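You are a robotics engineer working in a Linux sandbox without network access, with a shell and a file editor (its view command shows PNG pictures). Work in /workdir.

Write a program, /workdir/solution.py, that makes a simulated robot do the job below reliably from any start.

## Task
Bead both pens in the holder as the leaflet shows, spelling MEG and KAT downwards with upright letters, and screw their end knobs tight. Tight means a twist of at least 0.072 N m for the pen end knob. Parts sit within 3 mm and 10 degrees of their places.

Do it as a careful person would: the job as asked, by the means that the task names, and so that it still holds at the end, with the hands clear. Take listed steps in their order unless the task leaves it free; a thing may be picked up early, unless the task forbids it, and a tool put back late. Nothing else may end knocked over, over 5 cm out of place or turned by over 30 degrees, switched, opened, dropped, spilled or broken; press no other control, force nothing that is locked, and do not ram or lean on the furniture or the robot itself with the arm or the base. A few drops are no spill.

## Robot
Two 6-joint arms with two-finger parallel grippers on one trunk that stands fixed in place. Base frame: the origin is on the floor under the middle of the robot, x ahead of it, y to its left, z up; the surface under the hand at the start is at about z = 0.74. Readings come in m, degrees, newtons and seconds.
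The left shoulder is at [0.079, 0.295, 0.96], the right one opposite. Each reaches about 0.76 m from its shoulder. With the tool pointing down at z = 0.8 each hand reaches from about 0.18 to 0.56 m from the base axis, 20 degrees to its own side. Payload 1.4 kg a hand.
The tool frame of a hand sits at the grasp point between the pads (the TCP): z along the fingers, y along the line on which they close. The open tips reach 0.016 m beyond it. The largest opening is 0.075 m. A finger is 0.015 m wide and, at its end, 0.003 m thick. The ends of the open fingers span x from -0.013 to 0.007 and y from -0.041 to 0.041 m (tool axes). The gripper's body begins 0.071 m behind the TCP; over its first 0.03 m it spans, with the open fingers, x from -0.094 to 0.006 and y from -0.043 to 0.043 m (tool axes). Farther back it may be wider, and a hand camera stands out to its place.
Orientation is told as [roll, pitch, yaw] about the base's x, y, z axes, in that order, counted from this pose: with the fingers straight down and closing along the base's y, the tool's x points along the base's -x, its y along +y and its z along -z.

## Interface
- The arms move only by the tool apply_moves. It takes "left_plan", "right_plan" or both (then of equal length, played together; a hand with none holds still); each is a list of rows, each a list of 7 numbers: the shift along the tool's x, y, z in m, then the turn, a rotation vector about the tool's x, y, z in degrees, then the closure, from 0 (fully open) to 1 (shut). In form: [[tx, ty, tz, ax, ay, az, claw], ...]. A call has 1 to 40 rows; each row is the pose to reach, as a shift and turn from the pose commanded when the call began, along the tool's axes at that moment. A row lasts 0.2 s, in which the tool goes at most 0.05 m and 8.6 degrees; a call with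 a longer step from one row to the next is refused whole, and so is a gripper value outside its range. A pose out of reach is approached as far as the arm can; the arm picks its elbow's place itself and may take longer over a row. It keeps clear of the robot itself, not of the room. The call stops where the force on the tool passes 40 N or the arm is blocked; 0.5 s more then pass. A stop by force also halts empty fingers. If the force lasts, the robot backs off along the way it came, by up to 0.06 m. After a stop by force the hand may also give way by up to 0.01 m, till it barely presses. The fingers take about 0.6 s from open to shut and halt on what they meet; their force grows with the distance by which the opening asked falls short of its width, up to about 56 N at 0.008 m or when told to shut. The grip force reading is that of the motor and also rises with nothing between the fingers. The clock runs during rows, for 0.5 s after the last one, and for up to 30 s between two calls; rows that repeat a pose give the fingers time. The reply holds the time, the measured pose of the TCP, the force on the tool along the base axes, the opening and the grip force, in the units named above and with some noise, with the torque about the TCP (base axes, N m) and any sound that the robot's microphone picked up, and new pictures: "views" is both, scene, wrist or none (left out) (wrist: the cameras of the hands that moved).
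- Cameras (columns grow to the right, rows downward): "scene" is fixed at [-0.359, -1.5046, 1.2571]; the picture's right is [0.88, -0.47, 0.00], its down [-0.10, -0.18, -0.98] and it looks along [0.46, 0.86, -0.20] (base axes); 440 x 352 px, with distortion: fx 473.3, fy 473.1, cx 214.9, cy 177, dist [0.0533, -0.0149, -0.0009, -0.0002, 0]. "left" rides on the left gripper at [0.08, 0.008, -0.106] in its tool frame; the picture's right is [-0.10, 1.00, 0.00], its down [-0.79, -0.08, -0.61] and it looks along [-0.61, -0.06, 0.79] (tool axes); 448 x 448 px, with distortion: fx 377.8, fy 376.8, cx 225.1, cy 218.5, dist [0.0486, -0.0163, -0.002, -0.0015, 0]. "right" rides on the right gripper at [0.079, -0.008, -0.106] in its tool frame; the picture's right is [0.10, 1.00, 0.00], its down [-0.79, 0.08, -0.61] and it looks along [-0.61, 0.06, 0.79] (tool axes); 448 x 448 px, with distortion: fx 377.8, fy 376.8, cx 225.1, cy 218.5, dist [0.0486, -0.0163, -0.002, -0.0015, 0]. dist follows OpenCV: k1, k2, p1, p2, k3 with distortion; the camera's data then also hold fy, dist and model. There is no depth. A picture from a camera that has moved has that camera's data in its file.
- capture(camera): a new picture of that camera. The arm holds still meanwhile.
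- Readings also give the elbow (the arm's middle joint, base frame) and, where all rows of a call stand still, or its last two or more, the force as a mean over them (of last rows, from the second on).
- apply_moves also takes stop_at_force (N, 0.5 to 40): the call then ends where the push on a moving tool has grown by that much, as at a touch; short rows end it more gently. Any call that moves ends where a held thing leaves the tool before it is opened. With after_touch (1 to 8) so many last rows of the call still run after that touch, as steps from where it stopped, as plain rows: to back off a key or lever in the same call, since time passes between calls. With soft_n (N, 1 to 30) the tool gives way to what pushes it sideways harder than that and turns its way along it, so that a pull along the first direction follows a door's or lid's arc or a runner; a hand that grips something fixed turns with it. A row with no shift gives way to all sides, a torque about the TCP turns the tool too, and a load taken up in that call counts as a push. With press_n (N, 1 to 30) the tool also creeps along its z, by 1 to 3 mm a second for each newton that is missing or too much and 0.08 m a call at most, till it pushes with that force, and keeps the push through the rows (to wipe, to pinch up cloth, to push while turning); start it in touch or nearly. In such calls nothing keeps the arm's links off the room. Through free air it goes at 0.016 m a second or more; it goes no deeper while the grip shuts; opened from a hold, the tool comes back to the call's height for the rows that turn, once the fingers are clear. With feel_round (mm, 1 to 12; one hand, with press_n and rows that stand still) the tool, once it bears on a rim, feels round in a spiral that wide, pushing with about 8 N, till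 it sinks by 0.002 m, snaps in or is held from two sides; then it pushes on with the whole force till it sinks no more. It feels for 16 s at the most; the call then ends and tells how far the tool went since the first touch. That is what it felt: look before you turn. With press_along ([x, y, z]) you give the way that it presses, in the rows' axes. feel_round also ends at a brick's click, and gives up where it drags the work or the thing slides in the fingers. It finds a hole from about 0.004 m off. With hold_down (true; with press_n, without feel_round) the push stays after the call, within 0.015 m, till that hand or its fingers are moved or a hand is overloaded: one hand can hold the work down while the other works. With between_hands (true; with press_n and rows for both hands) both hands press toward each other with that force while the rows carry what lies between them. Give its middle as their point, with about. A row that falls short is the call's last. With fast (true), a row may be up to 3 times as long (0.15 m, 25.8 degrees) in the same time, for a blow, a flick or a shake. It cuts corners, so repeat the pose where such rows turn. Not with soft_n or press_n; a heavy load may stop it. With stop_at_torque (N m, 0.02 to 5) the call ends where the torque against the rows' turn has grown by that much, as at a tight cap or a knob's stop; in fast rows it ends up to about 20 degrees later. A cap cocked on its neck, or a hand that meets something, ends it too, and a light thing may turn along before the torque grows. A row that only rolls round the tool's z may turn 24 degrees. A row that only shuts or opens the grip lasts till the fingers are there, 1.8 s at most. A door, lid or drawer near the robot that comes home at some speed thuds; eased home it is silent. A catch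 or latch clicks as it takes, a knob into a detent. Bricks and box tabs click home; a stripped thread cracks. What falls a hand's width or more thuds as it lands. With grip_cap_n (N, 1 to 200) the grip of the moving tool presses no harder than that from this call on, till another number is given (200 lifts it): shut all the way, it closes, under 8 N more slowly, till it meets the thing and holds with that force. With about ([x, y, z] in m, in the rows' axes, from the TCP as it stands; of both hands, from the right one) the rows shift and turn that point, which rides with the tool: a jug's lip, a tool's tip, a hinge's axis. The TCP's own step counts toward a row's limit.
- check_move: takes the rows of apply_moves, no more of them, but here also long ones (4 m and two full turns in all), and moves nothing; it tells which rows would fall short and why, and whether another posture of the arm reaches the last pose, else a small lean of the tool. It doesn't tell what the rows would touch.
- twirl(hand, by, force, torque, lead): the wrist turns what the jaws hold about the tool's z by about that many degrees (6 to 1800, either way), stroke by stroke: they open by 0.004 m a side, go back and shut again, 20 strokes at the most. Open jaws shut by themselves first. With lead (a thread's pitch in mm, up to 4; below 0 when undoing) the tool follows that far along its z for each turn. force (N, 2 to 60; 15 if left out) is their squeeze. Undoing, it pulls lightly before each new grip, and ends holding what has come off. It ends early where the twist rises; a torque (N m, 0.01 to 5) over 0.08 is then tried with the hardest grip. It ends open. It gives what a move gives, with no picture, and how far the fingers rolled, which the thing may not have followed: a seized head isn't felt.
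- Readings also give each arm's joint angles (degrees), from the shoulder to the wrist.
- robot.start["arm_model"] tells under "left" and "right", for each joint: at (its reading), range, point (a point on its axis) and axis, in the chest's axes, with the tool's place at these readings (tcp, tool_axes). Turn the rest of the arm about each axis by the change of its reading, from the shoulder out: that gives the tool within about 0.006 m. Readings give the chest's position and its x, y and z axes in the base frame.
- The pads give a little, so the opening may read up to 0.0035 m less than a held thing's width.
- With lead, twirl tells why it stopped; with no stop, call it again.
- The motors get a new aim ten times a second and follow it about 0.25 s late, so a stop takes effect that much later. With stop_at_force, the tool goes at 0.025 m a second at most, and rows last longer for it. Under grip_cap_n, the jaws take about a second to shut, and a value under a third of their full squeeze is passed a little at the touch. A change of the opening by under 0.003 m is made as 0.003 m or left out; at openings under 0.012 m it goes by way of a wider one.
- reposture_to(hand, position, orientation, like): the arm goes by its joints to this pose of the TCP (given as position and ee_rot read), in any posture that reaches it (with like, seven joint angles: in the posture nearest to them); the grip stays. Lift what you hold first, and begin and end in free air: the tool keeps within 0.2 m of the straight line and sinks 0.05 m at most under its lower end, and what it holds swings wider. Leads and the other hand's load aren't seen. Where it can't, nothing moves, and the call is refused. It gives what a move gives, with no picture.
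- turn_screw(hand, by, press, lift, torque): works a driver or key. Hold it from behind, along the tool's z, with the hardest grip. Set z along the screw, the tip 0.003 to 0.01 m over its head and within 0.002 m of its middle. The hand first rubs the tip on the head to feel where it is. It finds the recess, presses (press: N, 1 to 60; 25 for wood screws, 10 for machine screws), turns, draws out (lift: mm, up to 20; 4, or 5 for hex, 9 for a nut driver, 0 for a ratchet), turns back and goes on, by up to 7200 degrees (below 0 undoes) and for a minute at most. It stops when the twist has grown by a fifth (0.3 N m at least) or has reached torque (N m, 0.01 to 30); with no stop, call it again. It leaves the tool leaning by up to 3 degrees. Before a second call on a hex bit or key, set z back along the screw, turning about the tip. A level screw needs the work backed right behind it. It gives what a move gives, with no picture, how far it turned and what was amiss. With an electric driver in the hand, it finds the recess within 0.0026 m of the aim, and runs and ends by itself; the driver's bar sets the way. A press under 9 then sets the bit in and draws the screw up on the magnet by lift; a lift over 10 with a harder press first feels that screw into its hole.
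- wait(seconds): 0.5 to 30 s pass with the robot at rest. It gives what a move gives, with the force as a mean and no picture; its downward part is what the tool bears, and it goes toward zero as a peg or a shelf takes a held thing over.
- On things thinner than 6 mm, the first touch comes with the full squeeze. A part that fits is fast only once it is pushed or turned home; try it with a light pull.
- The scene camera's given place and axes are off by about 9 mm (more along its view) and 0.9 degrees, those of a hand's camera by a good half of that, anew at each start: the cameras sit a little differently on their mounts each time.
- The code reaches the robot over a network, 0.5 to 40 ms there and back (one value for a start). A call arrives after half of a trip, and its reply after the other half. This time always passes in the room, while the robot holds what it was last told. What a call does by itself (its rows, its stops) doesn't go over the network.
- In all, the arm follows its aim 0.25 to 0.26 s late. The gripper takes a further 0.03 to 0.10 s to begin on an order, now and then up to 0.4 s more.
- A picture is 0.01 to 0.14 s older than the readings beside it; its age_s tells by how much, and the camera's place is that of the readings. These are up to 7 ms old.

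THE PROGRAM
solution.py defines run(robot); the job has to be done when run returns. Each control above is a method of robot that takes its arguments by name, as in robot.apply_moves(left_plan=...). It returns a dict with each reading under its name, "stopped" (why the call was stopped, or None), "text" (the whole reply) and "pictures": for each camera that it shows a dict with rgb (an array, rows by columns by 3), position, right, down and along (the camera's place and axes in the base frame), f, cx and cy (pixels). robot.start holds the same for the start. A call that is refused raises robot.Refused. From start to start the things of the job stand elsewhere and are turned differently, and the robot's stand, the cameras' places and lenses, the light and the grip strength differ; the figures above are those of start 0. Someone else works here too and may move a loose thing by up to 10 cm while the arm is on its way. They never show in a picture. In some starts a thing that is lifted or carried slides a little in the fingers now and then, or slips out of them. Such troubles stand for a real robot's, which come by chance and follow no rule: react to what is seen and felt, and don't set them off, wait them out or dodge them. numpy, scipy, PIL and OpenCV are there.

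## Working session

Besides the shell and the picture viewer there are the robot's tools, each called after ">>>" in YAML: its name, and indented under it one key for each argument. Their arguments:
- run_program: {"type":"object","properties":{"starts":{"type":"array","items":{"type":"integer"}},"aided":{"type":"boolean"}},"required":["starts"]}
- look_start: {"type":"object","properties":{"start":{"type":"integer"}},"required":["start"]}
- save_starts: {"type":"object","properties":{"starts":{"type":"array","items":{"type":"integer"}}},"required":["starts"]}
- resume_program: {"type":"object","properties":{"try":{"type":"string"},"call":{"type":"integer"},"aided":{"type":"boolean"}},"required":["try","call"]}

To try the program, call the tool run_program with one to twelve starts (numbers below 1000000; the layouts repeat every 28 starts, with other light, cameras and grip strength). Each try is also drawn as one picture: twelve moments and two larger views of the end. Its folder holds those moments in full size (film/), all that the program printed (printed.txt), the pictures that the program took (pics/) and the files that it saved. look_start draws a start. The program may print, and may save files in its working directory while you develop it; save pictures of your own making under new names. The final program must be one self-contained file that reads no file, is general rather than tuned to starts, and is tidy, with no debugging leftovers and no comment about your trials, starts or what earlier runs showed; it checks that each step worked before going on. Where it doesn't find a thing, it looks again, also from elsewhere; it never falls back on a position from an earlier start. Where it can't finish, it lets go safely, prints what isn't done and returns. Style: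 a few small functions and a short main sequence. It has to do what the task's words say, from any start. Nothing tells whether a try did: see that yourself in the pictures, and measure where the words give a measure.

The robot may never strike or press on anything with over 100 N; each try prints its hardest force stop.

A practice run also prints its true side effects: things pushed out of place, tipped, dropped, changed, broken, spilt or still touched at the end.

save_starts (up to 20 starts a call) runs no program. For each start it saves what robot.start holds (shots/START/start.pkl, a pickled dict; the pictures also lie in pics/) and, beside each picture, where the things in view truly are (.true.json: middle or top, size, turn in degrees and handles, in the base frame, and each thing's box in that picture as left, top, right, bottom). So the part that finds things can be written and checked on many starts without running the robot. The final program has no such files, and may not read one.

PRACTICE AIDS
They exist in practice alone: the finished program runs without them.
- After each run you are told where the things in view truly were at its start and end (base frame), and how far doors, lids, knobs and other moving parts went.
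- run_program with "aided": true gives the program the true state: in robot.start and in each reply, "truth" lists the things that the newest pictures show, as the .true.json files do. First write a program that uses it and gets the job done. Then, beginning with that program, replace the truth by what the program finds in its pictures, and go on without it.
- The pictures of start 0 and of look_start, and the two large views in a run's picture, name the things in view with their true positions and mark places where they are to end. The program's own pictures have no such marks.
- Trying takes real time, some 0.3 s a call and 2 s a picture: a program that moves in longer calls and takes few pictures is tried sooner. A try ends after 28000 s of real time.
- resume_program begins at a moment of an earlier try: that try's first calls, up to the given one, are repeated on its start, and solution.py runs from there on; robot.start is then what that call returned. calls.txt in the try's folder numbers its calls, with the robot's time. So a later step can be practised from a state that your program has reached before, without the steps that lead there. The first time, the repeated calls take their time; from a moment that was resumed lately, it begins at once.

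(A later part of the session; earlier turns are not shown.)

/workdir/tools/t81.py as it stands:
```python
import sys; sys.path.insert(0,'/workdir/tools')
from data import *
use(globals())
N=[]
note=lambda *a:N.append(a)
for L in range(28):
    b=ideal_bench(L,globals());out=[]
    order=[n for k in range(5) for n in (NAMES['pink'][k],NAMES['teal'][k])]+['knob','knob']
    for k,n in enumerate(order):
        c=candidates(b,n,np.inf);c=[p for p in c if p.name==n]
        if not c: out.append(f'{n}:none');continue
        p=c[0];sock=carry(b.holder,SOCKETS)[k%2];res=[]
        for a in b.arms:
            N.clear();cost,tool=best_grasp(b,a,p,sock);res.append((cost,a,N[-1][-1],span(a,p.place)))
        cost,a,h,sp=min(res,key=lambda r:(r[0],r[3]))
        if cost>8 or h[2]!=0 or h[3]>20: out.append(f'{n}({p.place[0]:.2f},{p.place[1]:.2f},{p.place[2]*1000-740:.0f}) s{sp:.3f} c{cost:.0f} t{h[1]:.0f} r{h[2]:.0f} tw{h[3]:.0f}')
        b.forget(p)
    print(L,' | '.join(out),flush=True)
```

```bash
cd /workdir && cat parts/75_thread.py parts/80_knob.py parts/90_main.py; cat tools/dev.py tools/build.sh tools/sh.sh tools/brief.sh
```

```text
# ---------------------------------------------------------------- threading

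# Cubes go on turned a little to the left, as tightening the knob turns them to the right by about as much.
HEAD_START = 7 * DEG


def held_from_side(shot, arm):
    """The piece that an arm holds, where a shot of the other hand shows it behind the nearer finger."""
    fingers, sight = both_fingers(FINGER, arm.read("grip_width")), arm.tool[:3, 3] - shot.eye
    sideways, tips = unit(np.cross(sight, Z)), copy(shot)
    around = 1 - shot.without([ring(45 * MM) @ np.r_[across(sight), [Z]]], pose(arm.tool[:3, 3]))
    tips.clear = shot.clear * around * cv2.dilate(shot.without(fingers, arm.tool), np.ones((3, 3), np.uint8))
    tool = spot([tips], fingers, arm.tool, 4 * MM * np.array([sideways, Z]), 0)
    note('  fingers', ((tool - arm.tool)[:3, 3] / MM).round(1))
    nearer = fingers[int(sight @ tool[:3, 1] > 0)::2]
    shot.clear = shot.clear * cv2.erode(shot.without(nearer, tool), np.ones((3, 3), np.uint8))
    near, far = (arm.held.carried(tool).spotted([shot], np.array([doubt * sideways, Z]) * MM) for doubt in (0.6, 3))
    return far if far.clarity > max(near.clarity - 0.03, 0.52) else near


def way_to_tip(bench, arm, pen):
    """The way from the held piece's mouth to the pen's tip: sideways in the pictures of both hands, and down in the other's."""
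    shots = check_hold(arm), bench.other(arm).look()
    held = arm.held.carried(arm.tool)
    rows, values = [], []
    for shot, piece in zip(shots, (held, held_from_side(shots[1], arm))):
        sideways = unit(np.cross(pen.tip - shot.eye, Z))
        rod = pen.spotted([shot], np.array([4 * MM * sideways, 2.2 * MM * Z]), (DEG, DEG, 0))
        rows += [sideways] if shot.arm is arm else list(across(rod.tip - shot.eye))
        values += [row @ (rod.tip - piece.mouth) for row in rows[len(values):]]
        note(' ', shot.arm.name, 'rod', ((rod.tip - pen.tip) / MM).round(1), round(rod.clarity, 2), 'piece', ((piece.place - held.place) / MM).round(1), round(piece.clarity, 2))
    way = np.linalg.solve(rows, values)
    note(' way', (way / MM).round(1), 'misfit', 0, 'true', true_way(held, pen))
    checkpoint((shots, held, pen), 'sighted')
    return way


def line_up(bench, arm, pen, aside, gap=4.5 * MM):
    """Brings the held piece upright and square just over a pen's tip, with the other hand watching from an angle aside.

    Returns the tool pose at which the piece's mouth meets the tip.
    """
    heading = bench.heading + HEAD_START * (arm.held.shape is CUBE)
    travel(bench, arm, holding_up(arm, pen.tip + 12 * MM * Z, heading), but=pen)
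    watcher = bench.other(arm)
    watcher.claw = 1 - GAPE / OPENING
    travel(bench, watcher, viewpoints(bench, watcher, pen.tip - 25 * MM * Z, FAR, 50 * DEG, bench.heading + arm.side * aside)[0])
    for _ in range(5):
        way = way_to_tip(bench, arm, pen)
        if not fits(bench, arm, arm.held, arm.held.pose[:3, :3], bench.sockets[pen.name], slack=10 * DEG).all():
            raise Trouble(f"the {arm.held.name} piece has turned in the fingers")
        on_tip = holding_up(arm, arm.held.carried(arm.tool).mouth + way, heading)
        if np.linalg.norm((way + gap * Z) * [1, 1, 0.3]) < 0.8 * MM:
            break
        arm.settle(raised(on_tip, gap), within=0.5 * MM)
    return on_tip


def enter(bench, arm, pen, on_tip):
    """Lowers the held piece over a pen's tip; returns whether the tip is then in its hole."""
    is_knob = arm.held.shape is KNOB
    left = lower(arm, raised(on_tip, -4 * MM if is_knob else -BEAD))
    way = way_to_tip(bench, arm, pen)
    astray = np.linalg.norm(way[:2])
    return way[2] > MM and astray < 2.5 * MM if is_knob else left < 5 * MM and astray < 5 * MM


def thread(bench, pen, name):
    """Fetches a bead and lowers it down a pen's rod, or fetches a knob and sets it on the tip."""
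    arm = fetch(bench, name, bench.sockets[pen.name])
    for aside in (50 * DEG, 38 * DEG, 60 * DEG):
        on_tip = line_up(bench, arm, pen, aside)
        if enter(bench, arm, pen, on_tip):
            park(bench, bench.other(arm))
            if name != "knob":
                lower(arm, raised(on_tip, pen.seat - PEN_LENGTH))
            return release(arm, 15 * MM * Z - 30 * MM * bench.holder[:3, 0])
        note('MISSED')
        arm.line(raised(on_tip, 12 * MM))
    raise Trouble(f"the {name} piece does not go onto the {pen.name} pen")


def is_threaded(bench, pen, name):
    """Whether the next place on a pen shows a piece rather than the bare rod."""
    shots = inspect(bench, pen.point(pen.seat))
    seen = pen.spotted(shots, np.diag([2, 2, 1.5]) * MM, (DEG, DEG, 0))
    piece = seen.seated(name, len(pen.beads)).spotted(shots, np.diag([0.5, 0.5, 1]) * MM, 5 * DEG * Z)
    bare = fit(shots, [lathed((2 * MM, pen.seat + MM), (2 * MM, min(pen.seat + BEAD, PEN_LENGTH)))], seen.pose, upright(0.3 * MM))[1]
    note('sits', name, ((seen.middle - pen.middle) / MM).round(1), round(seen.clarity, 2), 'piece', round(piece.clarity, 2), 'bare', round(bare, 2), 'true', true_offset(piece))
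    checkpoint((shots, pen, name), 'sits')
    return piece.clarity > max(bare, 0.3)


def add_bead(bench, name):
    pen = bench.pens[name]
    bead = NAMES[name][len(pen.beads)]
    persist(bench, lambda: thread(bench, pen, bead), lambda: is_threaded(bench, pen, bead))
    pen.beads.append(bead)


# ---------------------------------------------------------------- the knobs

# Long strokes with a light grip run a knob down, and slip once it is home. Short ones with the hardest grip tighten
# it; they end before the pen could skip in its socket.
STROKE, SHORT_STROKE, WIND_UP, PEN_PLAY = np.array([90, 24, 12, 5]) * DEG
HOME, TIGHT = 0.05, 0.1


def best_swing(bench, arm, knob, pen):
    """The cost, the first heading and the tilt of the best clockwise stroke about a knob."""
    headings, choices = bearing(arm, knob.place) + np.arange(120, -121, -5) * DEG, []
    count = round(STROKE / (5 * DEG)) + 1
    for tilt in np.arange(30, 56, 5) * DEG:
        tools = tool_at(knob.place, aim(headings, np.full(len(headings), tilt)))
        costs = hindrance(bench, arm, tools, pen, 8 * MM * unit(knob.place - arm.base)) + 0.1 * (headings - bearing(arm, knob.place)) ** 2
        choices += [(costs[k:k + count].mean() + abs(tilt - 40 * DEG), headings[k], tilt) for k in range(len(headings) - count + 1)]
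    return min(choices)


def measure(bench, arm, pen):
    """Shots of a pen's beads from three sides, and the pen as they show it."""
    shots = look_round(bench, arm, pen.point(pen.seat - 2 * BEAD), 1.5 * NEAR, 45 * DEG)
    seen = pen.spotted(shots, np.diag([2, 2, 1.5]) * MM, (DEG, DEG, 0))
    note('measure', arm.name, ((seen.tip - pen.tip) / MM).round(1), round(seen.clarity, 2), 'true', true_offset(seen))
    checkpoint((shots, pen, seen), 'measure')
    if seen.clarity < 0.15:
        raise Trouble(f"the {pen.name} pen is not seen in the holder")
    return shots, seen


class Winder:
    """A hand that turns the knob on a pen stroke by stroke, swinging about it; its angles count clockwise."""

    def __init__(self, bench, pen):
        knob = pen.seated("knob", len(pen.beads))
        park(bench)
        self.arm = min(bench.arms, key=lambda arm: best_swing(bench, arm, knob, pen)[0])
        _, self.heading, self.tilt = best_swing(bench, self.arm, knob, pen)
        self.middle = measure(bench, self.arm, pen)[1].point(PEN_LENGTH + 1.5 * MM)
        self.arm.claw, self.angle = 1 - GAPE / OPENING, 0.0
        travel(bench, self.arm, raised(self.tool_at(0.0), 20 * MM), but=pen)

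    def tool_at(self, angles):
        return tool_at(self.middle, aim(self.heading - angles, self.tilt + 0 * angles))

    def swing(self, angle, pace=1.0):
        if self.arm.follow(self.arm.motors_for(self.tool_at(np.linspace(self.angle, angle, 100))), pace):
            raise Trouble("the hand was stopped while turning the knob")
        self.angle = angle

    def grip(self, force):
        """Opens, goes back to the start and shuts; returns whether there is a knob in the fingers."""
        self.arm.open_to(GAPE)
        self.swing(0.0)
        self.arm.settle(self.tool_at(0.0), within=MM)
        self.arm.open_to(0, grip_cap_n=force) if force else None
        note('  grip', force, self.arm.read('grip_width'))
        return 10 * MM < self.arm.read("grip_width") < 16 * MM

    def twist(self, force):
        """Makes a short stroke and eases off again; returns the torque that was read at its end."""
        self.grip(force)
        self.swing(SHORT_STROKE, 0.4)
        torque = np.mean([self.arm.play(np.eye(4)[None]) or self.arm.read("moment")[2] for _ in range(8)])
        note('twist', force, round(torque, 3), true_look(self.arm, self.middle))
        self.swing(SHORT_STROKE - WIND_UP, 0.4)
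        note('  eased', true_look(self.arm, self.middle))
        return torque


def tighten(bench, pen):
    """Screws the knob on a pen down till it resists; returns whether there is one."""
    hand = Winder(bench, pen)
    try:
        friction = hand.twist(0)
        for strokes in (26, 3, 3, 4, 6):
            for _ in range(strokes):
                if not hand.grip(LIGHT_GRIP):
                    return False
                hand.swing(STROKE)
            if all(hand.twist(HARDEST_GRIP) - friction > least for least in (HOME, HOME, TIGHT)):
                hand.swing(hand.angle - PEN_PLAY, 0.4)
                note('  centred', true_look(hand.arm, hand.middle))
                return True
        raise Trouble(f"the knob on the {pen.name} pen does not get tight")
    finally:
        release(hand.arm, 25 * MM * Z)


def screw_on(bench, name):
    pen = bench.pens[name]
    persist(bench, lambda: thread(bench, pen, "knob"), lambda: tighten(bench, pen))


# ---------------------------------------------------------------- the job

def prepare(bench):
    for attempt in range(ATTEMPTS):
        try:
            return take_stock(bench, attempt * 5 * DEG)
        except Trouble as trouble:
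            note('TROUBLE', trouble)
            print(f"Looking again, as {trouble}.")
    raise Trouble("the things for the job were not found")


def leaflet_steps(bench):
    """What is to be done, in order: the words for it, the function and the pen."""
    nearest_first = sorted(NAMES, key=lambda name: bench.pens[name].place @ bench.holder[:3, 0] if name in bench.pens else np.inf)
    return ([(f"the {name} pen into the holder", seat_pen, name) for name in nearest_first]
            + [(f"the {beads[k]} bead onto the {name} pen", add_bead, name) for k in range(5) for name, beads in NAMES.items()]
            + [(f"a knob tight onto the {name} pen", screw_on, name) for name in NAMES])


def work(bench, steps):
    while steps:
        note('STEP', steps[0][0]); checkpoint((bench, len(steps)), 'step')
        _, step, name = steps[0]
        step(bench, name)
        steps.pop(0)
    note('FINISHED'); checkpoint((bench, 0), 'step'); final_report(bench)


def tidy_up(bench):
    for _ in range(ATTEMPTS):
        try:
            return let_go(bench)
        except Trouble as trouble:
            print(f"Drawing back again, as {trouble}.")


def run(robot):
    bench = Bench(robot)
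    steps = leaflet_steps(bench)
    try:
        prepare(bench)
        steps = leaflet_steps(bench)
        work(bench, steps)
    except Trouble as trouble:
        note('GIVING UP', _tb.format_exc())
        print(f"Stopping, as {trouble}. Not done: {'; '.join(words for words, _, _ in steps)}.")
    if bench.board is not None:
        tidy_up(bench)


# ================= development wrapper (not part of the final program)
import pickle as _pk, time as _tm, os as _os, traceback as _tb, builtins as _bi
np.set_printoptions(precision=4, suppress=True, linewidth=220)
class _Rec:
    def __init__(s, robot):
        s._r = robot; s.start = robot.start; s.Refused = robot.Refused; s.log = [('start', {}, robot.start)]; s.notes = []; s.file = open('log.tmp', 'wb')
    def __getattr__(s, name):
        def call(*a, **k):
            r = getattr(s._r, name)(*a, **k)
            q = dict(r); q['pictures'] = {c: dict(p, rgb=cv2.imencode('.png', p['rgb'])[1].tobytes()) for c, p in r.get('pictures', {}).items()}
            _pk.dump((name, k, q), s.file); s.log.append((name, k, q)); s.log[-3:-2] = [e if e[0] == 'start' else None for e in s.log[-3:-2]]
            return r
        return call
_REC = None
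def note(*a):
    _REC.notes.append(f'[{len(_REC.log)-1 + _BASE}] ' + ' '.join(str(x) for x in a)); open('notes.txt', 'a').write(_REC.notes[-1] + '\n')
import sys as _sys, types as _ty
def _register():
    m = _ty.ModuleType('sol'); m.__dict__.update(globals()); _sys.modules['sol'] = m
    for c in list(globals().values()):
        if isinstance(c, type) and c.__module__ == globals().get('__name__', 'builtins') and c.__name__ in ('Arm', 'Shot', 'Box', 'Piece', 'Bench', 'Pen', 'Grasp', 'Trouble'): c.__module__ = 'sol'
class _P(_pk.Pickler):
    def persistent_id(s, o): return 'robot' if isinstance(o, _Rec) else None
class _U(_pk.Unpickler):
    def persistent_load(s, i): return _REC
def checkpoint(obj, tag=''):
    _register(); n = len(_REC.log)-1 + _BASE - (tag == 'survey')
    _P(open(f'ck_{n:04d}.pkl', 'wb')).dump(obj); note('checkpoint', tag)
def restore(run, n):
    global _BASE
    _register(); _BASE = n; _REC.log[0][1]['base'] = n
    return _U(open(f'/workdir/runs/{run}/ck_{n:04d}.pkl', 'rb')).load()
def true_offset(piece):
    key = piece.name + ' pen' if piece.shape is PEN else 'knob' if piece.name == 'knob' else piece.name + ' '
    place = piece.point(PEN_LENGTH / 2) if piece.shape is PEN else piece.place
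    T = [t for n, k, r in _REC.log[-1:] for t in r.get('truth', []) if key in t['name'] and (piece.shape is PEN or not t['name'].endswith('pen'))]
    if not T: return None
    t = min(T, key=lambda t: np.linalg.norm(t['centre'] - place))
    return ((t['centre'] - place) / MM).round(), 'yaw', t['yaw'], round(yaw_of(piece.pose) / DEG), 'tilt', t['tilt'], round(np.arccos(np.clip(piece.pose[2, 2], -1, 1)) / DEG)
def _truths(): return [t for n, k, r in _REC.log[-2:] for t in r.get('truth', [])]
def true_way(held, pen):
    key = 'knob' if held.name == 'knob' else held.name + ' '
    P = [t for t in _truths() if t['name'] == pen.name + ' pen']; B = [t for t in _truths() if key in t['name'] and not t['name'].endswith('pen')]
    if not P or not B: return None
    b = min(B, key=lambda t: np.linalg.norm(t['centre'] - held.place)); p = P[-1]
    socket = np.array(p['centre'])
    return (np.r_[socket[:2] - b['centre'][:2], p['foot_top_z'][1] - b['foot_top_z'][0]] / MM).round(), 'yaw', b['yaw'], 'tilt', b['tilt'], p['tilt']
def true_things(pen):
    T = {(t['name'], round(t['centre'][2], 2)): t for t in _truths() if np.hypot(*(t['centre'] - pen.place)[:2]) < .02}
    return [(t['name'].split()[0], t['foot_top_z'][0], t['yaw'], t['tilt']) for t in sorted(T.values(), key=lambda t: t['centre'][2])]
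def final_report(bench):
    if 'truth' not in _REC.start: return
    park(bench)
    for pen in bench.pens.values():
        arm = bench.left
        travel(bench, arm, viewpoints(bench, arm, pen.point(.12), FAR, 45 * DEG, bench.heading)[0]); arm.look()
        note('RESULT', pen.name, true_things(pen))
def truth(name):
    return [t for n, k, r in _REC.log[-1:] for t in r.get('truth', []) if name in t['name']]
Shot.__getstate__ = lambda s: {k: v for k, v in s.__dict__.items() if k not in ('grey', 'slopes', 'clear')}
_BASE = 0
_run = run
def run(robot):
    global _REC
    _REC = _Rec(robot); t0 = _tm.time()
    try:
        globals().get('experiment', _run)(_REC)
    except Exception:
        note(_tb.format_exc()); _bi.print(_tb.format_exc()[-500:])
    finally:
        _REC.file.close(); f = open('log.tmp', 'rb'); _REC.log[1:] = [_pk.load(f) for _ in _REC.log[1:]]; _os.remove('log.tmp')
        for n, k, r in _REC.log:
            for p in r.get('pictures', {}).values():
                if not isinstance(p['rgb'], bytes): p['rgb'] = cv2.imencode('.png', p['rgb'])[1].tobytes()
        _pk.dump(_REC.log, open('log.pkl', 'wb'))
        open('notes.txt', 'w').write('\n'.join(_REC.notes) + '\n')
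        _bi.print('real', round(_tm.time() - t0), 's;', __import__('resource').getrusage(0).ru_maxrss // 1024, 'MB; pictures', sum(len(r.get('pictures', {})) for n, k, r in _REC.log))
def true_look(arm, place):
    if 'truth' not in _REC.start: return None
    arm.look()
    return [(t[0][:2], t[1], t[2]) for t in true_things(Piece('x', pose(place)))]
#!/bin/bash
# build.sh [experiment file]: development build
cd /workdir; cat parts/*.py tools/dev.py $1 > solution.py; python3 -m py_compile solution.py
sh () 
{ 
    awk -v lo=$2 -v hi=$3 '{ if (match($0,/^\[[0-9]+\]/)) { c=substr($0,2,RLENGTH-2)+0; if (c>=lo && c<=hi) print } }' runs/$1/notes.txt | grep -v checkpoint | sed "s/array(//; s/'yaw', //; s/'tilt', //; s/  */ /g; s/\[ /[/g" | cut -c1-190
}
#!/bin/bash
# brief.sh RUN [extra grep -v pattern]
grep -v "checkpoint\|  grasp\|\] piece\|rod \[\|\] hold\|\] lower\| way \|\] block\|\] pen \|finger str\|calibration\|\] left \[\|\] right \[\|${2:-zzzz}" runs/$1/notes.txt | grep -v "^ \|^Trace\|^$" | sed "s/array(//; s/'yaw', //; s/'tilt', //; s/  */ /g; s/\[ /[/g" | cut -c1-170
```

```bash
cd /workdir && pkill -f t81.py; tail -8 tmp/t81.txt; tools/build.sh tools/exp20.py && tail -12 solution.py
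```

```text
13 
14 red(0.64,0.05,7) s0.633 c7 t45 r0 tw40
15 
16 green(0.62,-0.02,7) s0.644 c5 t40 r0 tw30
17 
18 green(0.57,-0.21,7) s0.523 c7 t0 r-60 tw0 | knob(0.56,0.03,8) s0.605 c13 t30 r-45 tw21
19 black(0.56,-0.08,7) s0.541 c7 t15 r-30 tw0 | yellow(0.52,-0.30,7) s0.462 c13 t0 r-60 tw10
20 
                arm = fetch(bench, name, socket)
                note('FETCHED', true_offset(arm.held.carried(arm.tool)), round(lean_of(arm.held, arm.held.pose[:3, :3]) / DEG), round(np.arccos(-arm.tool[2, 2]) / DEG))
                put_away(bench, arm)
            finally:
                bench.pieces += [p for p in others if all(np.linalg.norm(p.place - q.place) > .02 for q in bench.pieces)]
        except Trouble as t:
            note('TROUBLE', t); tidy_up(bench)
    name = rng.choice(['pink', 'teal']); note('STEP drop', name)
    arm = fetch(bench, name, bench.sockets[name])
    travel(bench, arm, holding_up(arm, (bench.rack[:3, 3] + bench.holder[:3, 3]) / 2 + rng.uniform(-.03, .03, 3) * [1, 1, 0] + [0, 0, .02], bench.heading))
    release(arm, 0 * Z); note('DROPPED', arm.reading['text'][-200:])
    look_again(bench)
```

>>> run_program:
  starts: [113,114,117,118,119,125]
  aided: true

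```text
start 113: the program ran to its end; ended at 1128 s after 519 calls; force stops 0; side effects: pen teal is still touched; picture: runs/028_start113/film.png
truly, at the start (base frame, m): pink pen middle [0.527, 0.211, 0.823], turned -92.0 degrees; white round bead middle [0.559, -0.065, 0.755], turned 59.0 degrees; green letter bead middle [0.645, -0.15, 0.747], turned -4.0 degrees; yellow letter bead middle [0.505, -0.159, 0.755], turned 164.0 degrees; red letter bead middle [0.565, 0.095, 0.747], turned 101.0 degrees; white round bead middle [0.537, -0.255, 0.747], turned -73.0 degrees; teal pen middle [0.458, 0.216, 0.823], turned -92.0 degrees; black round bead middle [0.602, 0.16, 0.747], turned -121.0 degrees; blue letter bead middle [0.384, -0.142, 0.747], turned 98.0 degrees; purple letter bead middle [0.613, 0.066, 0.747], turned -39.0 degrees; orange letter bead middle [0.36, -0.238, 0.747], turned -76.0 degrees; black round bead middle [0.629, -0.002, 0.747], turned -19.0 degrees; pen end knob middle [0.462, -0.075, 0.756], turned 13.0 degrees; pen end knob middle [0.466, -0.255, 0.747], turned 14.0 degrees; pen rack middle [0.492, 0.212, 0.76], turned -92.0 degrees; teal round bead middle [0.503, -0.121, 0.755], turned 93.0 degrees
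truly, at the end (base frame, m): 
^^^^^^^^^^^^^^^^^^^^^^^^^^^^^^^^^^^^^^^^^^^^^^^^^^^^
  File "solution.py", line 1151, in travel
    if arm.follow(best_way(bench, arm, goal, but)):
       ~~~~~~~~~~^^^^^^^^^^^^^^^^^^^^^^^^^^^^^^^^^
  File "solution.py", line 240, in follow
    stopped = self.play(inverse(self.told) @ tools[part], **options)
  File "solution.py", line 224, in play
    raise Trouble(f"a move was refused ({refusal})") from refusal
sol.Trouble: a move was refused (row 1 steps farther than a row can; nothing moved)

real 1699 s; 339 MB; pictures 164

start 114: the program ran to its end; ended at 690 s after 343 calls; force stops 0; side effects: none; picture: runs/028_start114/film.png
truly, at the start (base frame, m): pink pen middle [0.533, 0.247, 0.823], turned -78.0 degrees; white round bead middle [0.407, 0.079, 0.747], turned -3.0 degrees; green letter bead middle [0.358, -0.143, 0.747], turned -148.0 degrees; yellow letter bead middle [0.619, -0.145, 0.747], turned -172.0 degrees; red letter bead middle [0.626, 0.023, 0.747], turned -123.0 degrees; white round bead middle [0.32, -0.287, 0.747], turned -116.0 degrees; teal pen middle [0.465, 0.236, 0.823], turned -78.0 degrees; black round bead middle [0.61, 0.176, 0.747], turned -89.0 degrees; blue letter bead middle [0.526, -0.268, 0.747], turned -130.0 degrees; purple letter bead middle [0.348, 0.097, 0.747], turned -104.0 degrees; orange letter bead middle [0.354, -0.213, 0.747], turned -97.0 degrees; black round bead middle [0.59, 0.008, 0.747], turned -163.0 degrees; pen end knob middle [0.453, -0.098, 0.756], turned 90.0 degrees; pen end knob middle [0.453, -0.212, 0.756], turned 90.0 degrees; teal round bead middle [0.491, -0.136, 0.755], turned 90.0 degrees; pen rack middle [0.499, 0.24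, 0.76], turned -78.0 degrees
truly, at the end (base frame, m): pink pen middle [0.463, 0.161, 0.745], turned -36.0 degrees; white round bead middle [0.354, 0.18, 0.747], turned 6.0 degrees; green letter bead middle [0.358, -0.143, 0.747], turned -148.0 degrees; yellow letter bead middle [0.619, -0.145, 0.747], turned -172.0 degrees; red letter bead middle [0.626, 0.023, 0.747], turned -123.0 degrees; white round bead middle [0.32, -0.287, 0.747], turned -116.0 degrees; teal pen middle [0.465, 0.236, 0.823], turned -78.0 degrees; black round bead middle [0.61, 0.176, 0.747], turned -89.0 degrees; blue letter bead middle [0.526, -0.268, 0.747], turned -130.0 degrees; purple letter bead middle [0.348, 0.097, 0.747], turned -104.0 degrees; orange letter bead middle [0.354, -0.213, 0.747], turned -97.0 degrees; black round bead middle [0.341, -0.053, 0.747], turned 130.0 degrees; pen end knob middle [0.273, 0.061, 0.748], turned 107.0 degrees; pen end knob middle [0.453, -0.212, 0.756], turned 90.0 degrees; pen rack middle [0.499, 0.24, 0.76], turned -78.0 degrees; black leather cuff middle [0.53, -0.328, 0.759], turned 0.0 degrees
real 1092 s; 348 MB; pictures 113

start 117: the program ran to its end; ended at 1144 s after 532 calls; force stops 0; side effects: none; picture: runs/028_start117/film.png
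truly, at the start (base frame, m): pink pen middle [0.444, 0.227, 0.823], turned -78.0 degrees; white round bead middle [0.253, -0.013, 0.747], turned -62.0 degrees; green letter bead middle [0.603, -0.206, 0.747], turned 6.0 degrees; yellow letter bead middle [0.62, -0.139, 0.747], turned -166.0 degrees; red letter bead middle [0.436, 0.045, 0.747], turned 74.0 degrees; white round bead middle [0.586, -0.282, 0.747], turned -84.0 degrees; teal pen middle [0.376, 0.215, 0.823], turned -78.0 degrees; black round bead middle [0.435, 0.135, 0.747], turned 33.0 degrees; blue letter bead middle [0.615, -0.242, 0.747], turned -107.0 degrees; purple letter bead middle [0.341, 0.135, 0.747], turned -133.0 degrees; orange letter bead middle [0.31, -0.227, 0.747], turned 154.0 degrees; black round bead middle [0.612, -0.004, 0.747], turned -15.0 degrees; pen end knob middle [0.421, -0.103, 0.756], turned 95.0 degrees; pen end knob middle [0.43, -0.217, 0.756], turned 95.0 degrees; pen rack middle [0.41, 0.219, 0.76], turned -78.0 degrees; brown leather cuff middle [0.53, -0.412, 0.759], turned 0.0 degrees
truly, at the end (base frame, m): pink pen middle [0.444, 0.227, 0.823], turned -78.0 degrees; white round bead middle [0.279, -0.036, 0.747], turned -141.0 degrees; green letter bead middle [0.603, -0.206, 0.747], turned 6.0 degrees; yellow letter bead middle [0.62, -0.139, 0.747], turned -166.0 degrees; red letter bead middle [0.436, 0.045, 0.747], turned 74.0 degrees; white round bead middle [0.586, -0.282, 0.747], turned -84.0 degrees; teal pen middle [0.359, 0.094, 0.745], turned 16.0 degrees; black round bead middle [0.313, 0.02, 0.747], turned -6.0 degrees; blue letter bead middle [0.615, -0.242, 0.747], turned -107.0 degrees; purple letter bead middle [0.338, 0.136, 0.747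], turned -133.0 degrees; orange letter bead middle [0.31, -0.227, 0.747], turned 154.0 degrees; black round bead middle [0.612, -0.004, 0.747], turned -15.0 degrees; pen end knob middle [0.273, 0.082, 0.747], turned 60.0 degrees; pen end knob middle [0.31, -0.096, 0.748], turned 136.0 degrees; pen rack middle [0.41, 0.219, 0.76], turned -78.0 degrees; teal round bead middle [0.462, -0.138, 0.755], turned 95.0 degrees
real 1663 s; 335 MB; pictures 207

start 118: the program ran to its end; ended at 1000 s after 453 calls; force stops 1, the hardest at 63 N; side effects: none; picture: runs/028_start118/film.png
truly, at the start (base frame, m): pink pen middle [0.449, 0.179, 0.823], turned -113.0 degrees; white round bead middle [0.582, -0.081, 0.747], turned -157.0 degrees; green letter bead middle [0.317, -0.292, 0.747], turned -11.0 degrees; yellow letter bead middle [0.636, -0.238, 0.747], turned -154.0 degrees; red letter bead middle [0.414, 0.025, 0.747], turned -38.0 degrees; white round bead middle [0.454, -0.32, 0.747], turned 68.0 degrees; teal pen middle [0.386, 0.209, 0.823], turned -113.0 degrees; black round bead middle [0.627, 0.008, 0.747], turned -135.0 degrees; blue letter bead middle [0.549, -0.332, 0.747], turned 78.0 degrees; purple letter bead middle [0.566, 0.057, 0.747], turned 99.0 degrees; orange letter bead middle [0.415, -0.247, 0.747], turned -62.0 degrees; black round bead middle [0.633, -0.092, 0.747], turned 143.0 degrees; pen end knob middle [0.453, -0.148, 0.756], turned 90.0 degrees; pen end knob middle [0.453, -0.262, 0.756], turned 90.0 degrees; pen rack middle [0.417, 0.193, 0.76], turned -113.0 degrees; teal round bead middle [0.491, -0.186, 0.755], turned 90.0 degrees
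truly, at the end (base frame, m): pink pen middle [0.448, 0.18, 0.823], turned -114.0 degrees; white round bead middle [0.276, 0.043, 0.747], turned -83.0 degrees; green letter bead middle [0.317, -0.292, 0.747], turned -11.0 degrees; yellow letter bead middle [0.636, -0.238, 0.747], turned -154.0 degrees; red letter bead middle [0.414, 0.025, 0.747], turned -38.0 degrees; white round bead middle [0.454, -0.32, 0.747], turned 68.0 degrees; teal pen middle [0.394, 0.094, 0.745], turned 20.0 degrees; black round bead middle [0.334, -0.119, 0.747], turned 157.0 degrees; blue letter bead middle [0.549, -0.332, 0.747], turned 78.0 degrees; purple letter bead middle [0.566, 0.057, 0.747], turned 99.0 degrees; orange letter bead middle [0.415, -0.247, 0.747], turned -62.0 degrees; black round bead middle [0.633, -0.092, 0.747], turned 143.0 degrees; pen end knob middle [0.276, -0.049, 0.747], turned 128.0 degrees; pen end knob middle [0.453, -0.262, 0.756], turned 90.0 degrees; pen rack middle [0.416, 0.194, 0.76], turned -114.0 degrees; teal round bead middle [0.491, -0.186, 0.755], turned 90.0 degrees
real 1504 s; 344 MB; pictures 182

start 119: the program ran to its end; ended at 690 s after 348 calls; force stops 0; side effects: none; picture: runs/028_start119/film.png
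truly, at the start (base frame, m): pink pen middle [0.648, 0.222, 0.823], turned -86.0 degrees; white round bead middle [0.428, 0.108, 0.747], turned -93.0 degrees; green letter bead middle [0.331, -0.155, 0.747], turned 115.0 degrees; yellow letter bead middle [0.655, -0.152, 0.747], turned -106.0 degrees; red letter bead middle [0.525, 0.279, 0.747], turned 130.0 degrees; white round bead middle [0.594, -0.183, 0.747], turned -109.0 degrees; teal pen middle [0.578, 0.219, 0.823], turned -86.0 degrees; black round bead middle [0.588, 0.082, 0.747], turned -114.0 degrees; blue letter bead middle [0.44, -0.149, 0.747], turned -123.0 degrees; purple letter bead middle [0.348, 0.14, 0.747], turned -129.0 degrees; orange letter bead middle [0.52, -0.053, 0.755], turned -45.0 degrees; black round bead middle [0.556, 0.329, 0.747], turned -103.0 degrees; pen end knob middle [0.463, 0.023, 0.756], turned 91.0 degrees; pen end knob middle [0.465, -0.091, 0.756], turned 91.0 degrees; brown leather cuff middle [0.53, -0.312, 0.759], turned 0.0 degrees; beige leather cuff middle [0.53, -0.27, 0.759], turned 0.0 degrees
truly, at the end (base frame, m): pink pen middle [0.466, 0.265, 0.752], turned -138.0 degrees; white round bead middle [0.303, 0.103, 0.747], turned -129.0 degrees; green letter bead middle [0.331, -0.155, 0.747], turned 115.0 degrees; yellow letter bead middle [0.655, -0.152, 0.747], turned -106.0 degrees; white round bead middle [0.594, -0.183, 0.747], turned -109.0 degrees; teal pen middle [0.578, 0.219, 0.823], turned -86.0 degrees; black round bead middle [0.273, -0.026, 0.747], turned 158.0 degrees; blue letter bead middle [0.44, -0.149, 0.747], turned -123.0 degrees; purple letter bead middle [0.346, 0.144, 0.747], turned -131.0 degrees; orange letter bead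 middle [0.521, -0.053, 0.755], turned -45.0 degrees; pen end knob middle [0.273, 0.061, 0.748], turned 44.0 degrees; pen end knob middle [0.375, 0.251, 0.748], turned 121.0 degrees; pen rack middle [0.613, 0.219, 0.76], turned -86.0 degrees; teal round bead middle [0.502, -0.014, 0.755], turned 91.0 degrees; bead peg board middle [0.521, -0.032, 0.746], turned -89.0 degrees; pink letter bead middle [0.578, -0.05, 0.755], turned -89.0 degrees
Looking again, as the holder, the rack or the peg board was not found.
y", line 246, in glide
    return self.follow(np.linspace(self.motors, self.motors_for(tool), 200), **options)
           ~~~~~~~~~~~^^^^^^^^^^^^^^^^^^^^^^^^^^^^^^^^^^^^^^^^^^^^^^^^^^^^^^^^^^^^^^^^^
  File "solution.py", line 240, in follow
    stopped = self.play(inverse(self.told) @ tools[part], **options)
  File "solution.py", line 224, in play
    raise Trouble(f"a move was refused ({refusal})") from refusal
sol.Trouble: a move was refused (row 1 steps farther than a row can; nothing moved)

real 995 s; 341 MB; pictures 114

start 125: the program ran to its end; ended at 1019 s after 493 calls; force stops 0; side effects: none; picture: runs/028_start125/film.png
truly, at the start (base frame, m): pink pen middle [0.498, 0.257, 0.823], turned -73.0 degrees; white round bead middle [0.434, 0.067, 0.747], turned -178.0 degrees; green letter bead middle [0.547, -0.255, 0.747], turned -53.0 degrees; yellow letter bead middle [0.272, -0.181, 0.747], turned 26.0 degrees; red letter bead middle [0.43, 0.141, 0.747], turned -19.0 degrees; white round bead middle [0.362, -0.212, 0.747], turned -145.0 degrees; teal pen middle [0.431, 0.24, 0.823], turned -73.0 degrees; black round bead middle [0.409, -0.069, 0.747], turned -21.0 degrees; blue letter bead middle [0.661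, -0.139, 0.747], turned -177.0 degrees; purple letter bead middle [0.333, -0.033, 0.747], turned -75.0 degrees; orange letter bead middle [0.487, -0.218, 0.755], turned 167.0 degrees; black round bead middle [0.617, 0.141, 0.747], turned -36.0 degrees; pen end knob middle [0.34, -0.111, 0.748], turned 119.0 degrees; pen end knob middle [0.459, -0.206, 0.756], turned 90.0 degrees; pen rack middle [0.465, 0.247, 0.76], turned -73.0 degrees; brown leather cuff middle [0.53, -0.412, 0.759], turned 0.0 degrees
truly, at the end (base frame, m): pink pen middle [0.498, 0.257, 0.823], turned -73.0 degrees; white round bead middle [0.274, -0.001, 0.747], turned 117.0 degrees; green letter bead middle [0.547, -0.255, 0.747], turned -53.0 degrees; yellow letter bead middle [0.272, -0.181, 0.747], turned 26.0 degrees; red letter bead middle [0.428, 0.148, 0.747], turned -18.0 degrees; white round bead middle [0.362, -0.212, 0.747], turned -145.0 degrees; teal pen middle [0.421, 0.102, 0.745], turned -61.0 degrees; black round bead middle [0.332, 0.112, 0.747], turned -19.0 degrees; blue letter bead middle [0.661, -0.139, 0.747], turned -177.0 degrees; purple letter bead middle [0.331, -0.03, 0.747], turned -77.0 degrees; orange letter bead middle [0.487, -0.218, 0.755], turned 167.0 degrees; black round bead middle [0.314, 0.195, 0.748], turned -89.0 degrees; pen end knob middle [0.274, 0.05, 0.748], turned -159.0 degrees; pen end knob middle [0.274, -0.059, 0.748], turned 176.0 degrees; pen rack middle [0.465, 0.247, 0.76], turned -73.0 degrees; black leather cuff middle [0.53, -0.328, 0.759], turned 0.0 degrees
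real 1564 s; 340 MB; pictures 174
```

```bash
cd /workdir; for s in 113 114 119; do echo "=== $s"; tools/brief.sh 028_start$s "  at \|  shut\|  views\|  read" | cut -c1-150; done
```

```text
=== 113
[64] STEP knob
[70] examine knob -> knob [0.4544 -0.0708 0.755 ] [-2.1 1. 0.5] up 1.0 0.53 true ([8., -4., 1.]), 13.0, -20, 0, 0)
[72] pick knob [2. 2.2 1. ] 0.56 0.53
[83] LAID
[90] examine knob -> knob [0.2693 0.0494 0.7458] [0.9 -3.4 -5.2] up 0.0 0.61 true ([6., -4., 1.]), 77.0, -13, 90, 90)
[92] pick knob [0.5 0.1 0. ] 0.63 0.61
[103] set down knob [0.2693 0.053 0.747 ] 1.7 h/t/r/slant [-15. 45. 0. 15.]
[114] examine knob -> knob [0.2683 0.0512 0.746 ] [-0.9 -2.2 -4.1] up 1.0 0.0 true ([-63., 2., 2.]), 48.0, 0, 0, 0)
[120] examine white -> white [0.5525 -0.0599 0.7551] [-3.1 1.2 0.1] up 1.0 0.63 true ([6., -5., -0.]), 59.0, -5, 0, 0)
[126] examine black -> black [0.5979 0.1634 0.746 ] [-0.7 0.2 0.3] up 1.0 0.75 true ([4., -3., 1.]), -121.0, 0, 0, 0)
[133] examine green -> green [0.6429 -0.1464 0.7447] [1.8 0.2 -2.1] up 1.0 0.78 true ([2., -4., 2.]), -4.0, 86, 0, 0)
[139] examine white -> white [0.5322 -0.2527 0.7461] [-1.6 -0.5 -0.6] up 1.0 0.68 true ([5., -2., 1.]), -73.0, 2, 0, 0)
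[145] examine white -> yellow [0.5315 -0.3911 0.7431] [-3.1 -16.6 -6.4] up 0.0 0.23 true ([-27., 232., 12.]), 164.0, 64, 0, 90)
[151] examine yellow -> yellow [0.6315 -0.3764 0.7465] [1.6 -6. -1.3] up 1.0 0.19 true ([-127., 217., 8.]), 164.0, 8, 0, 0)
[220] examine knob -> knob [0.2001 0.0541 0.7446] [2.1 -1.4 -1.9] up 1.0 0.39 true ([5., -1., 3.]), 48.0, 9, 0, 0)
[222] pick knob [0.1 -0.1 -0.3] 0.28 0.39
[228] FETCHED ([5., -2., 1.]), 48.0, 9, 1, 2) 48 45
[228] set down knob [0.2694 -0.057 0.747 ] 0.3 h/t/r/slant [15. 45. 0. 3.]
[232] STEP black
[239] examine black -> black [0.6247 0.0014 0.7471] [-1.7 -0.2 1. ] up 1.0 0.74 true ([4., -3., -0.]), -19.0, -2, 0, 0)
[241] pick black [-1.2 -0.3 -0.6] 0.7 0.74
[253] LAID
[260] examine black -> black [0.2718 0.0531 0.7481] [2.1 -0.8 -2.4] up 0.0 0.71 true ([7., -4., -0.]), 1.0, 161, 90, 90)
[262] pick black [1.1 0.9 -0. ] 0.52 0.71
[269] set down black [0.2693 0.053 0.747 ] 0.3 h/t/r/slant [0. -20. -15. 5.]
[280] examine black -> black [0.2686 0.0511 0.748 ] [-0.8 -2.4 -0.5] up 0.0 0.73 true ([7., -4., 0.]), -49.0, 161, 90, 90)
[282] pick black [2.1 0.6 0. ] 0.43 0.73
[293] set down black [0.2693 0.053 0.747 ] 2.8 h/t/r/slant [-15. 45. 0. 19.]
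[311] examine black -> black [0.2684 0.0511 0.7482] [-1.8 -1. -0.9] up 0.0 0.68 true ([9., -3., -0.]), -75.0, 162, 120, 90)
[313] pick black [1.9 1.3 -0. ] 0.49 0.68
[319] set down black [0.2693 0.053 0.747 ] 0.3 h/t/r/slant [0. -20. -15. 5.]
[330] examine black -> black [0.2731 0.0504 0.7478] [4.2 -3. -1.2] up 0.0 0.75 true ([8., -4., 0.]), -108.0, 159, 90, 90)
[332] pick black [1.3 0.5 0. ] 0.66 0.75
[343] set down black [0.2693 0.053 0.747 ] 1.5 h/t/r/slant [0. -30. -30. 7.]
[354] examine black -> black [0.2705 0.0497 0.745 ] [0.8 -3.7 -4.7] up 1.0 0.6 true ([4., -3., 3.]), -165.0, 1, 90, 0)
[356] pick black [-1.5 0.5 0.4] 0.71 0.6
[363] FETCHED ([5., -3., 2.]), -166.0, 1, 90, 0) 45 45
[363] set down black [0.3194 -0.1069 0.747 ] 0.2 h/t/r/slant [0. 45. 0. 0.]
[367] STEP knob
[374] examine knob -> knob [0.2678 -0.0531 0.7481] [-1.7 3.7 0.1] up 1.0 0.58 true ([7., -6., -0.]), -47.0, -3, 0, 0)
[376] pick knob [1.2 0.2 0.2] 0.46 0.58
[386] LAID
[393] examine knob -> knob [0.2706 0.0584 0.7456] [2. 4.9 -6.2] up 0.0 0.64 true ([6., -4., 1.]), -108.0, -18, 90, 90)
[395] pick knob [0.3 -0.1 0. ] 0.74 0.64
[406] set down knob [0.2693 0.053 0.747 ] 1.7 h/t/r/slant [-15. 45. 0. 15.]
[423] examine knob -> knob [0.2678 0.0551 0.748 ] [-2.3 3.1 -1.9] up 1.0 0.56 true ([8., -6., 0.]), -85.0, -7, 0, 0)
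[425] pick knob [0.2 -0.4 1.2] 0.52 0.56
[432] FETCHED ([7., -6., -2.]), -85.0, -7, 1, 1) 39 40
[432] set down knob [0.2693 0.053 0.747 ] 0.0 h/t/r/slant [-15. 40. 0. 1.]
[444] STEP white
[451] examine white -> white [0.5533 -0.0595 0.7547] [-2.4 1.6 -0.3] up 1.0 0.64 true ([6., -6., 0.]), 59.0, -3, 0, 0)
[453] pick white [0.4 0.6 0.1] 0.63 0.64
[463] LAID
[470] examine white -> white [0.3307 0.1233 0.7484] [1.9 -0.4 -3.7] up 0.0 0.73 true ([8., -4., -0.]), 40.0, 131, 90, 90)
[472] pick white [0.8 0.5 0.2] 0.54 0.73
[478] set down white [0.3293 0.1231 0.747 ] 3.8 h/t/r/slant [-15. -30. 0. 22.]
[489] examine white -> white [0.3306 0.1208 0.7477] [1.6 -1.8 -2.7] up 1.0 0.73 true ([8., -5., -1.]), 64.0, -1, 180, 0)
[491] pick white [0.1 0. 0.1] 0.57 0.73
[497] FETCHED ([7., -6., -1.]), 65.0, -1, 180, 1) 34 35
[497] set down white [0.3293 0.1231 0.747 ] 0.0 h/t/r/slant [0. 35. 0. 1.]
[501] STEP drop teal
[508] examine pen teal [1.6 -0.3 -0.7] 0.61 true None
[510] pick teal [-0.6 0.4 0.1] 0.68 0.61
[517] travel right [0.486 0.152 0.868] gap -74
[518] Traceback (most recent call last):
Refused: row 1 steps farther than a row can; nothing moved
The above exception was the direct cause of the following exception:
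sol.Trouble: a move was refused (row 1 steps farther than a row can; nothing moved)
=== 114
[64] STEP knob
[70] examine knob -> knob [0.4553 -0.0942 0.7559] [-0.1 -0.1 -0.1] up 1.0 0.71 true ([-2., -4., 0.]), 90.0, -3, 0, 0)
[72] pick knob [2. 2.1 -0.3] 0.67 0.71
[82] LAID
[89] examine knob -> knob [0.2787 0.0664 0.7438] [1.4 2.6 -7.9] up 0.0 0.62 true ([-6., -1., 3.]), 74.0, -17, 87, 90)
[91] pick knob [1.4 1.1 -0. ] 0.67 0.62
[102] set down knob [0.2783 0.0639 0.747 ] 1.7 h/t/r/slant [-15. 45. 0. 15.]
[113] examine knob -> knob [0.2752 0.0696 0.7463] [-3.2 6.2 -3.4] up 1.0 0.6 true ([-4., -4., 2.]), 3.0, -3, 0, 0)
[115] pick knob [-0.3 0.1 -0.5] 0.47 0.6
[121] FETCHED ([-5., -3., 2.]), 4.0, -2, 1, 1) 41 40
[121] set down knob [0.2783 0.0639 0.747 ] 0.0 h/t/r/slant [-15. 40. 0. 1.]
[125] STEP black
[132] examine black -> black [0.5944 0.0119 0.7462] [-0.6 0.5 0.2] up 1.0 0.72 true ([-4., -4., 1.]), -163.0, 1, 0, 0)
[134] pick black [-1.4 0.8 0.1] 0.76 0.72
[144] LAID
[151] examine black -> black [0.2792 -0.063 0.7488] [2. 2.9 -2.7] up 1.0 0.68 true ([-2., -1., -1.]), 100.0, 1, 90, 0)
[153] pick black [-4.6 3.4 3.1] 0.6 0.68
[161] FETCHED ([3., 5., -5.]), 64.0, 1, 91, 2) 47 45
[161] set down black [0.2782 -0.0661 0.747 ] 0.2 h/t/r/slant [15. 45. 0. 2.]
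[173] STEP knob
[180] examine knob -> knob [0.2777 0.0647 0.7458] [-1. -0.3 -2.2] up 1.0 0.58 true ([-5., -4., 2.]), 4.0, 0, 0, 0)
[182] pick knob [-0.4 -0.3 0.2] 0.57 0.58
[193] LAID
[200] examine knob -> knob [0.2779 0.0656 0.7437] [-0.1 1.3 -6.6] up 0.0 0.58 true ([-6., -3., 3.]), -18.0, -115, 87, 90)
[202] pick knob [-3.5 -1.1 0.2] 0.46 0.58
[213] set down knob [0.2783 0.0639 0.747 ] 1.7 h/t/r/slant [-15. 45. 0. 15.]
[224] examine knob -> knob [0.2754 0.0674 0.746 ] [-2.5 3. -2.3] up 1.0 0.58 true ([-5., -2., 2.]), 102.0, 3, 0, 0)
[226] pick knob [0.8 0.6 -0.7] 0.54 0.58
[234] FETCHED ([-5., -3., 2.]), 103.0, 3, 0, 0) 40 40
[234] set down knob [0.2783 0.0639 0.747 ] 0.0 h/t/r/slant [-15. 40. 0. 0.]
[238] STEP white
[245] examine white -> white [0.4106 0.0822 0.7458] [0.5 -1.1 -1.8] up 1.0 0.75 true ([-4., -3., 1.]), -3.0, -13, 0, 0)
[247] pick white [1.1 1.3 0.2] 0.7 0.75
[255] travel left [0.364 0.179 0.782] gap 7
[256] travel left [0.364 0.179 0.782] gap 7
[257] TROUBLE the left arm was held up on its way
[257] set down white [0.3584 0.1838 0.747 ] 0.0 h/t/r/slant [0. 35. 0. 1.]
[262] STEP drop pink
[268] examine pen pink [1.1 -0.1 -1.7] 0.64 true ([-5., -3., 0.]), -78.0, -49, 0, 1)
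[268] travel left [0.527 0.216 0.811] gap 8
[270] pick pink [-0.7 0.1 -1.3] 0.7 0.64
[280] DROPPED ht_elbow: [-0.0711, -0.294, 1.1769]
left joints allow a turn about the tool's z of: [150.0, -90.0]
chest position: [0.0001, 0.0, 0.9601]
chest axes: [[1.0, 0.0, 0.0], [0.0, 1.0, 0.0], [0.0, 0.0, 1.0]]
=== 119
[64] TROUBLE the holder, the rack or the peg board was not found
[128] STEP knob
[134] examine knob -> knob [0.4631 0.019 0.757 ] [-1.2 0.1 1.2] up 1.0 0.67 true ([-0., 4., -1.]), 91.0, 0, 0, 0)
[136] pick knob [0.7 1.5 -0.4] 0.65 0.67
[148] LAID
[155] examine knob -> knob [0.275 0.0586 0.747 ] [-0.2 1.7 -5.1] up 0.0 0.56 true ([-3., 5., 0.]), 113.0, 22, 90, 90)
[157] pick knob [0.5 1.6 0. ] 0.54 0.56
[168] set down knob [0.2757 0.0576 0.747 ] 1.7 h/t/r/slant [-15. 45. 0. 15.]
[179] examine knob -> knob [0.2717 0.0627 0.7487] [-4.2 5.7 -0.5] up 1.0 0.57 true ([-3., 3., -1.]), 47.0, -5, 0, 0)
[181] pick knob [0.5 0.4 -0.5] 0.53 0.57
[188] FETCHED ([-2., 4., -1.]), 42.0, -5, 1, 1) 41 40
[188] set down knob [0.2757 0.0576 0.747 ] 0.0 h/t/r/slant [-15. 40. 0. 1.]
[192] STEP black
[199] examine black -> black [0.592 0.0759 0.7462] [-0.4 -0.1 0.3] up 1.0 0.81 true ([-4., 6., 1.]), -114.0, -4, 0, 0)
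[201] pick black [-0.3 2.3 0.5] 0.84 0.81
[208] travel left [0.281 -0.037 0.781] gap -72
[209] TROUBLE a move was refused (row 1 steps farther than a row can; nothing moved)
[209] set down black [0.275 -0.0324 0.747 ] 0.0 h/t/r/slant [-15. 35. 0. 1.]
[216] STEP knob
[222] examine knob -> knob [0.4648 -0.0936 0.7577] [-1.3 1.1 1.6] up 1.0 0.71 true ([1., 4., -2.]), 91.0, -9, 0, 0)
[224] pick knob [1. 1.2 -0.2] 0.62 0.71
[233] travel left [0.382 0.244 0.782] gap 1
[234] travel left [0.382 0.244 0.782] gap 1
[235] TROUBLE the left arm was held up on its way
[235] set down knob [0.3773 0.2468 0.747 ] 0.1 h/t/r/slant [0. 40. 0. 3.]
[240] STEP white
[246] examine white -> white [0.4303 0.1036 0.7475] [0.2 -0.1 0.3] up 1.0 0.81 true ([-2., 4., -0.]), -93.0, -3, 0, 0)
[248] pick white [0.5 1.4 -0.2] 0.77 0.81
[260] LAID
[260] travel left [0.21 0.31 1.07] gap 5
[267] examine white -> white [0.3062 0.0984 0.7491] [1.1 -1. -2.9] up 0.0 0.71 true ([-2., 5., -1.]), -153.0, 118, 90, 90)
[269] pick white [1.5 1.3 -1.1] 0.52 0.71
[277] set down white [0.306 0.0974 0.747 ] 4.4 h/t/r/slant [30. -30. 0. 22.]
[289] travel left [0.21 0.31 1.07] gap 7
[296] examine white -> white [0.3074 0.0968 0.7477] [3.1 -0.8 -2.3] up 1.0 0.75 true ([-2., 4., -1.]), -122.0, -6, 180, 0)
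[298] pick white [0.7 0.7 -0.1] 0.61 0.75
[306] FETCHED ([-3., 4., -0.]), -121.0, -7, 180, 1) 37 35
[306] set down white [0.306 0.0974 0.747 ] 0.1 h/t/r/slant [-15. 35. 0. 2.]
[310] STEP drop pink
[317] examine pen pink [-0.7 1.1 -0.3] 0.64 true ([-2., 4., 1.]), -86.0, -56, 0, 0)
[319] pick pink [-0.1 0. -1.5] 0.76 0.64
[329] travel left [0.571 0.192 0.867] gap -2
[332] DROPPED bow: [-0.0712, -0.2891, 1.176]
left joints allow a turn about the tool's z of: [120.0, -110.0]
chest position: [-0.0001, 0.0001, 0.9601]
chest axes: [[1.0, 0.0, 0.0], [0.0, 1.0, 0.0], [0.0, 0.0, 1.0]]
[332] travel left [0.21 0.31 1.07] gap -6
[346] Traceback (most recent call last):
Refused: row 1 steps farther than a row can; nothing moved
The above exception was the direct cause of the following exception:
sol.Trouble: a move was refused (row 1 steps farther than a row can; nothing moved)
```

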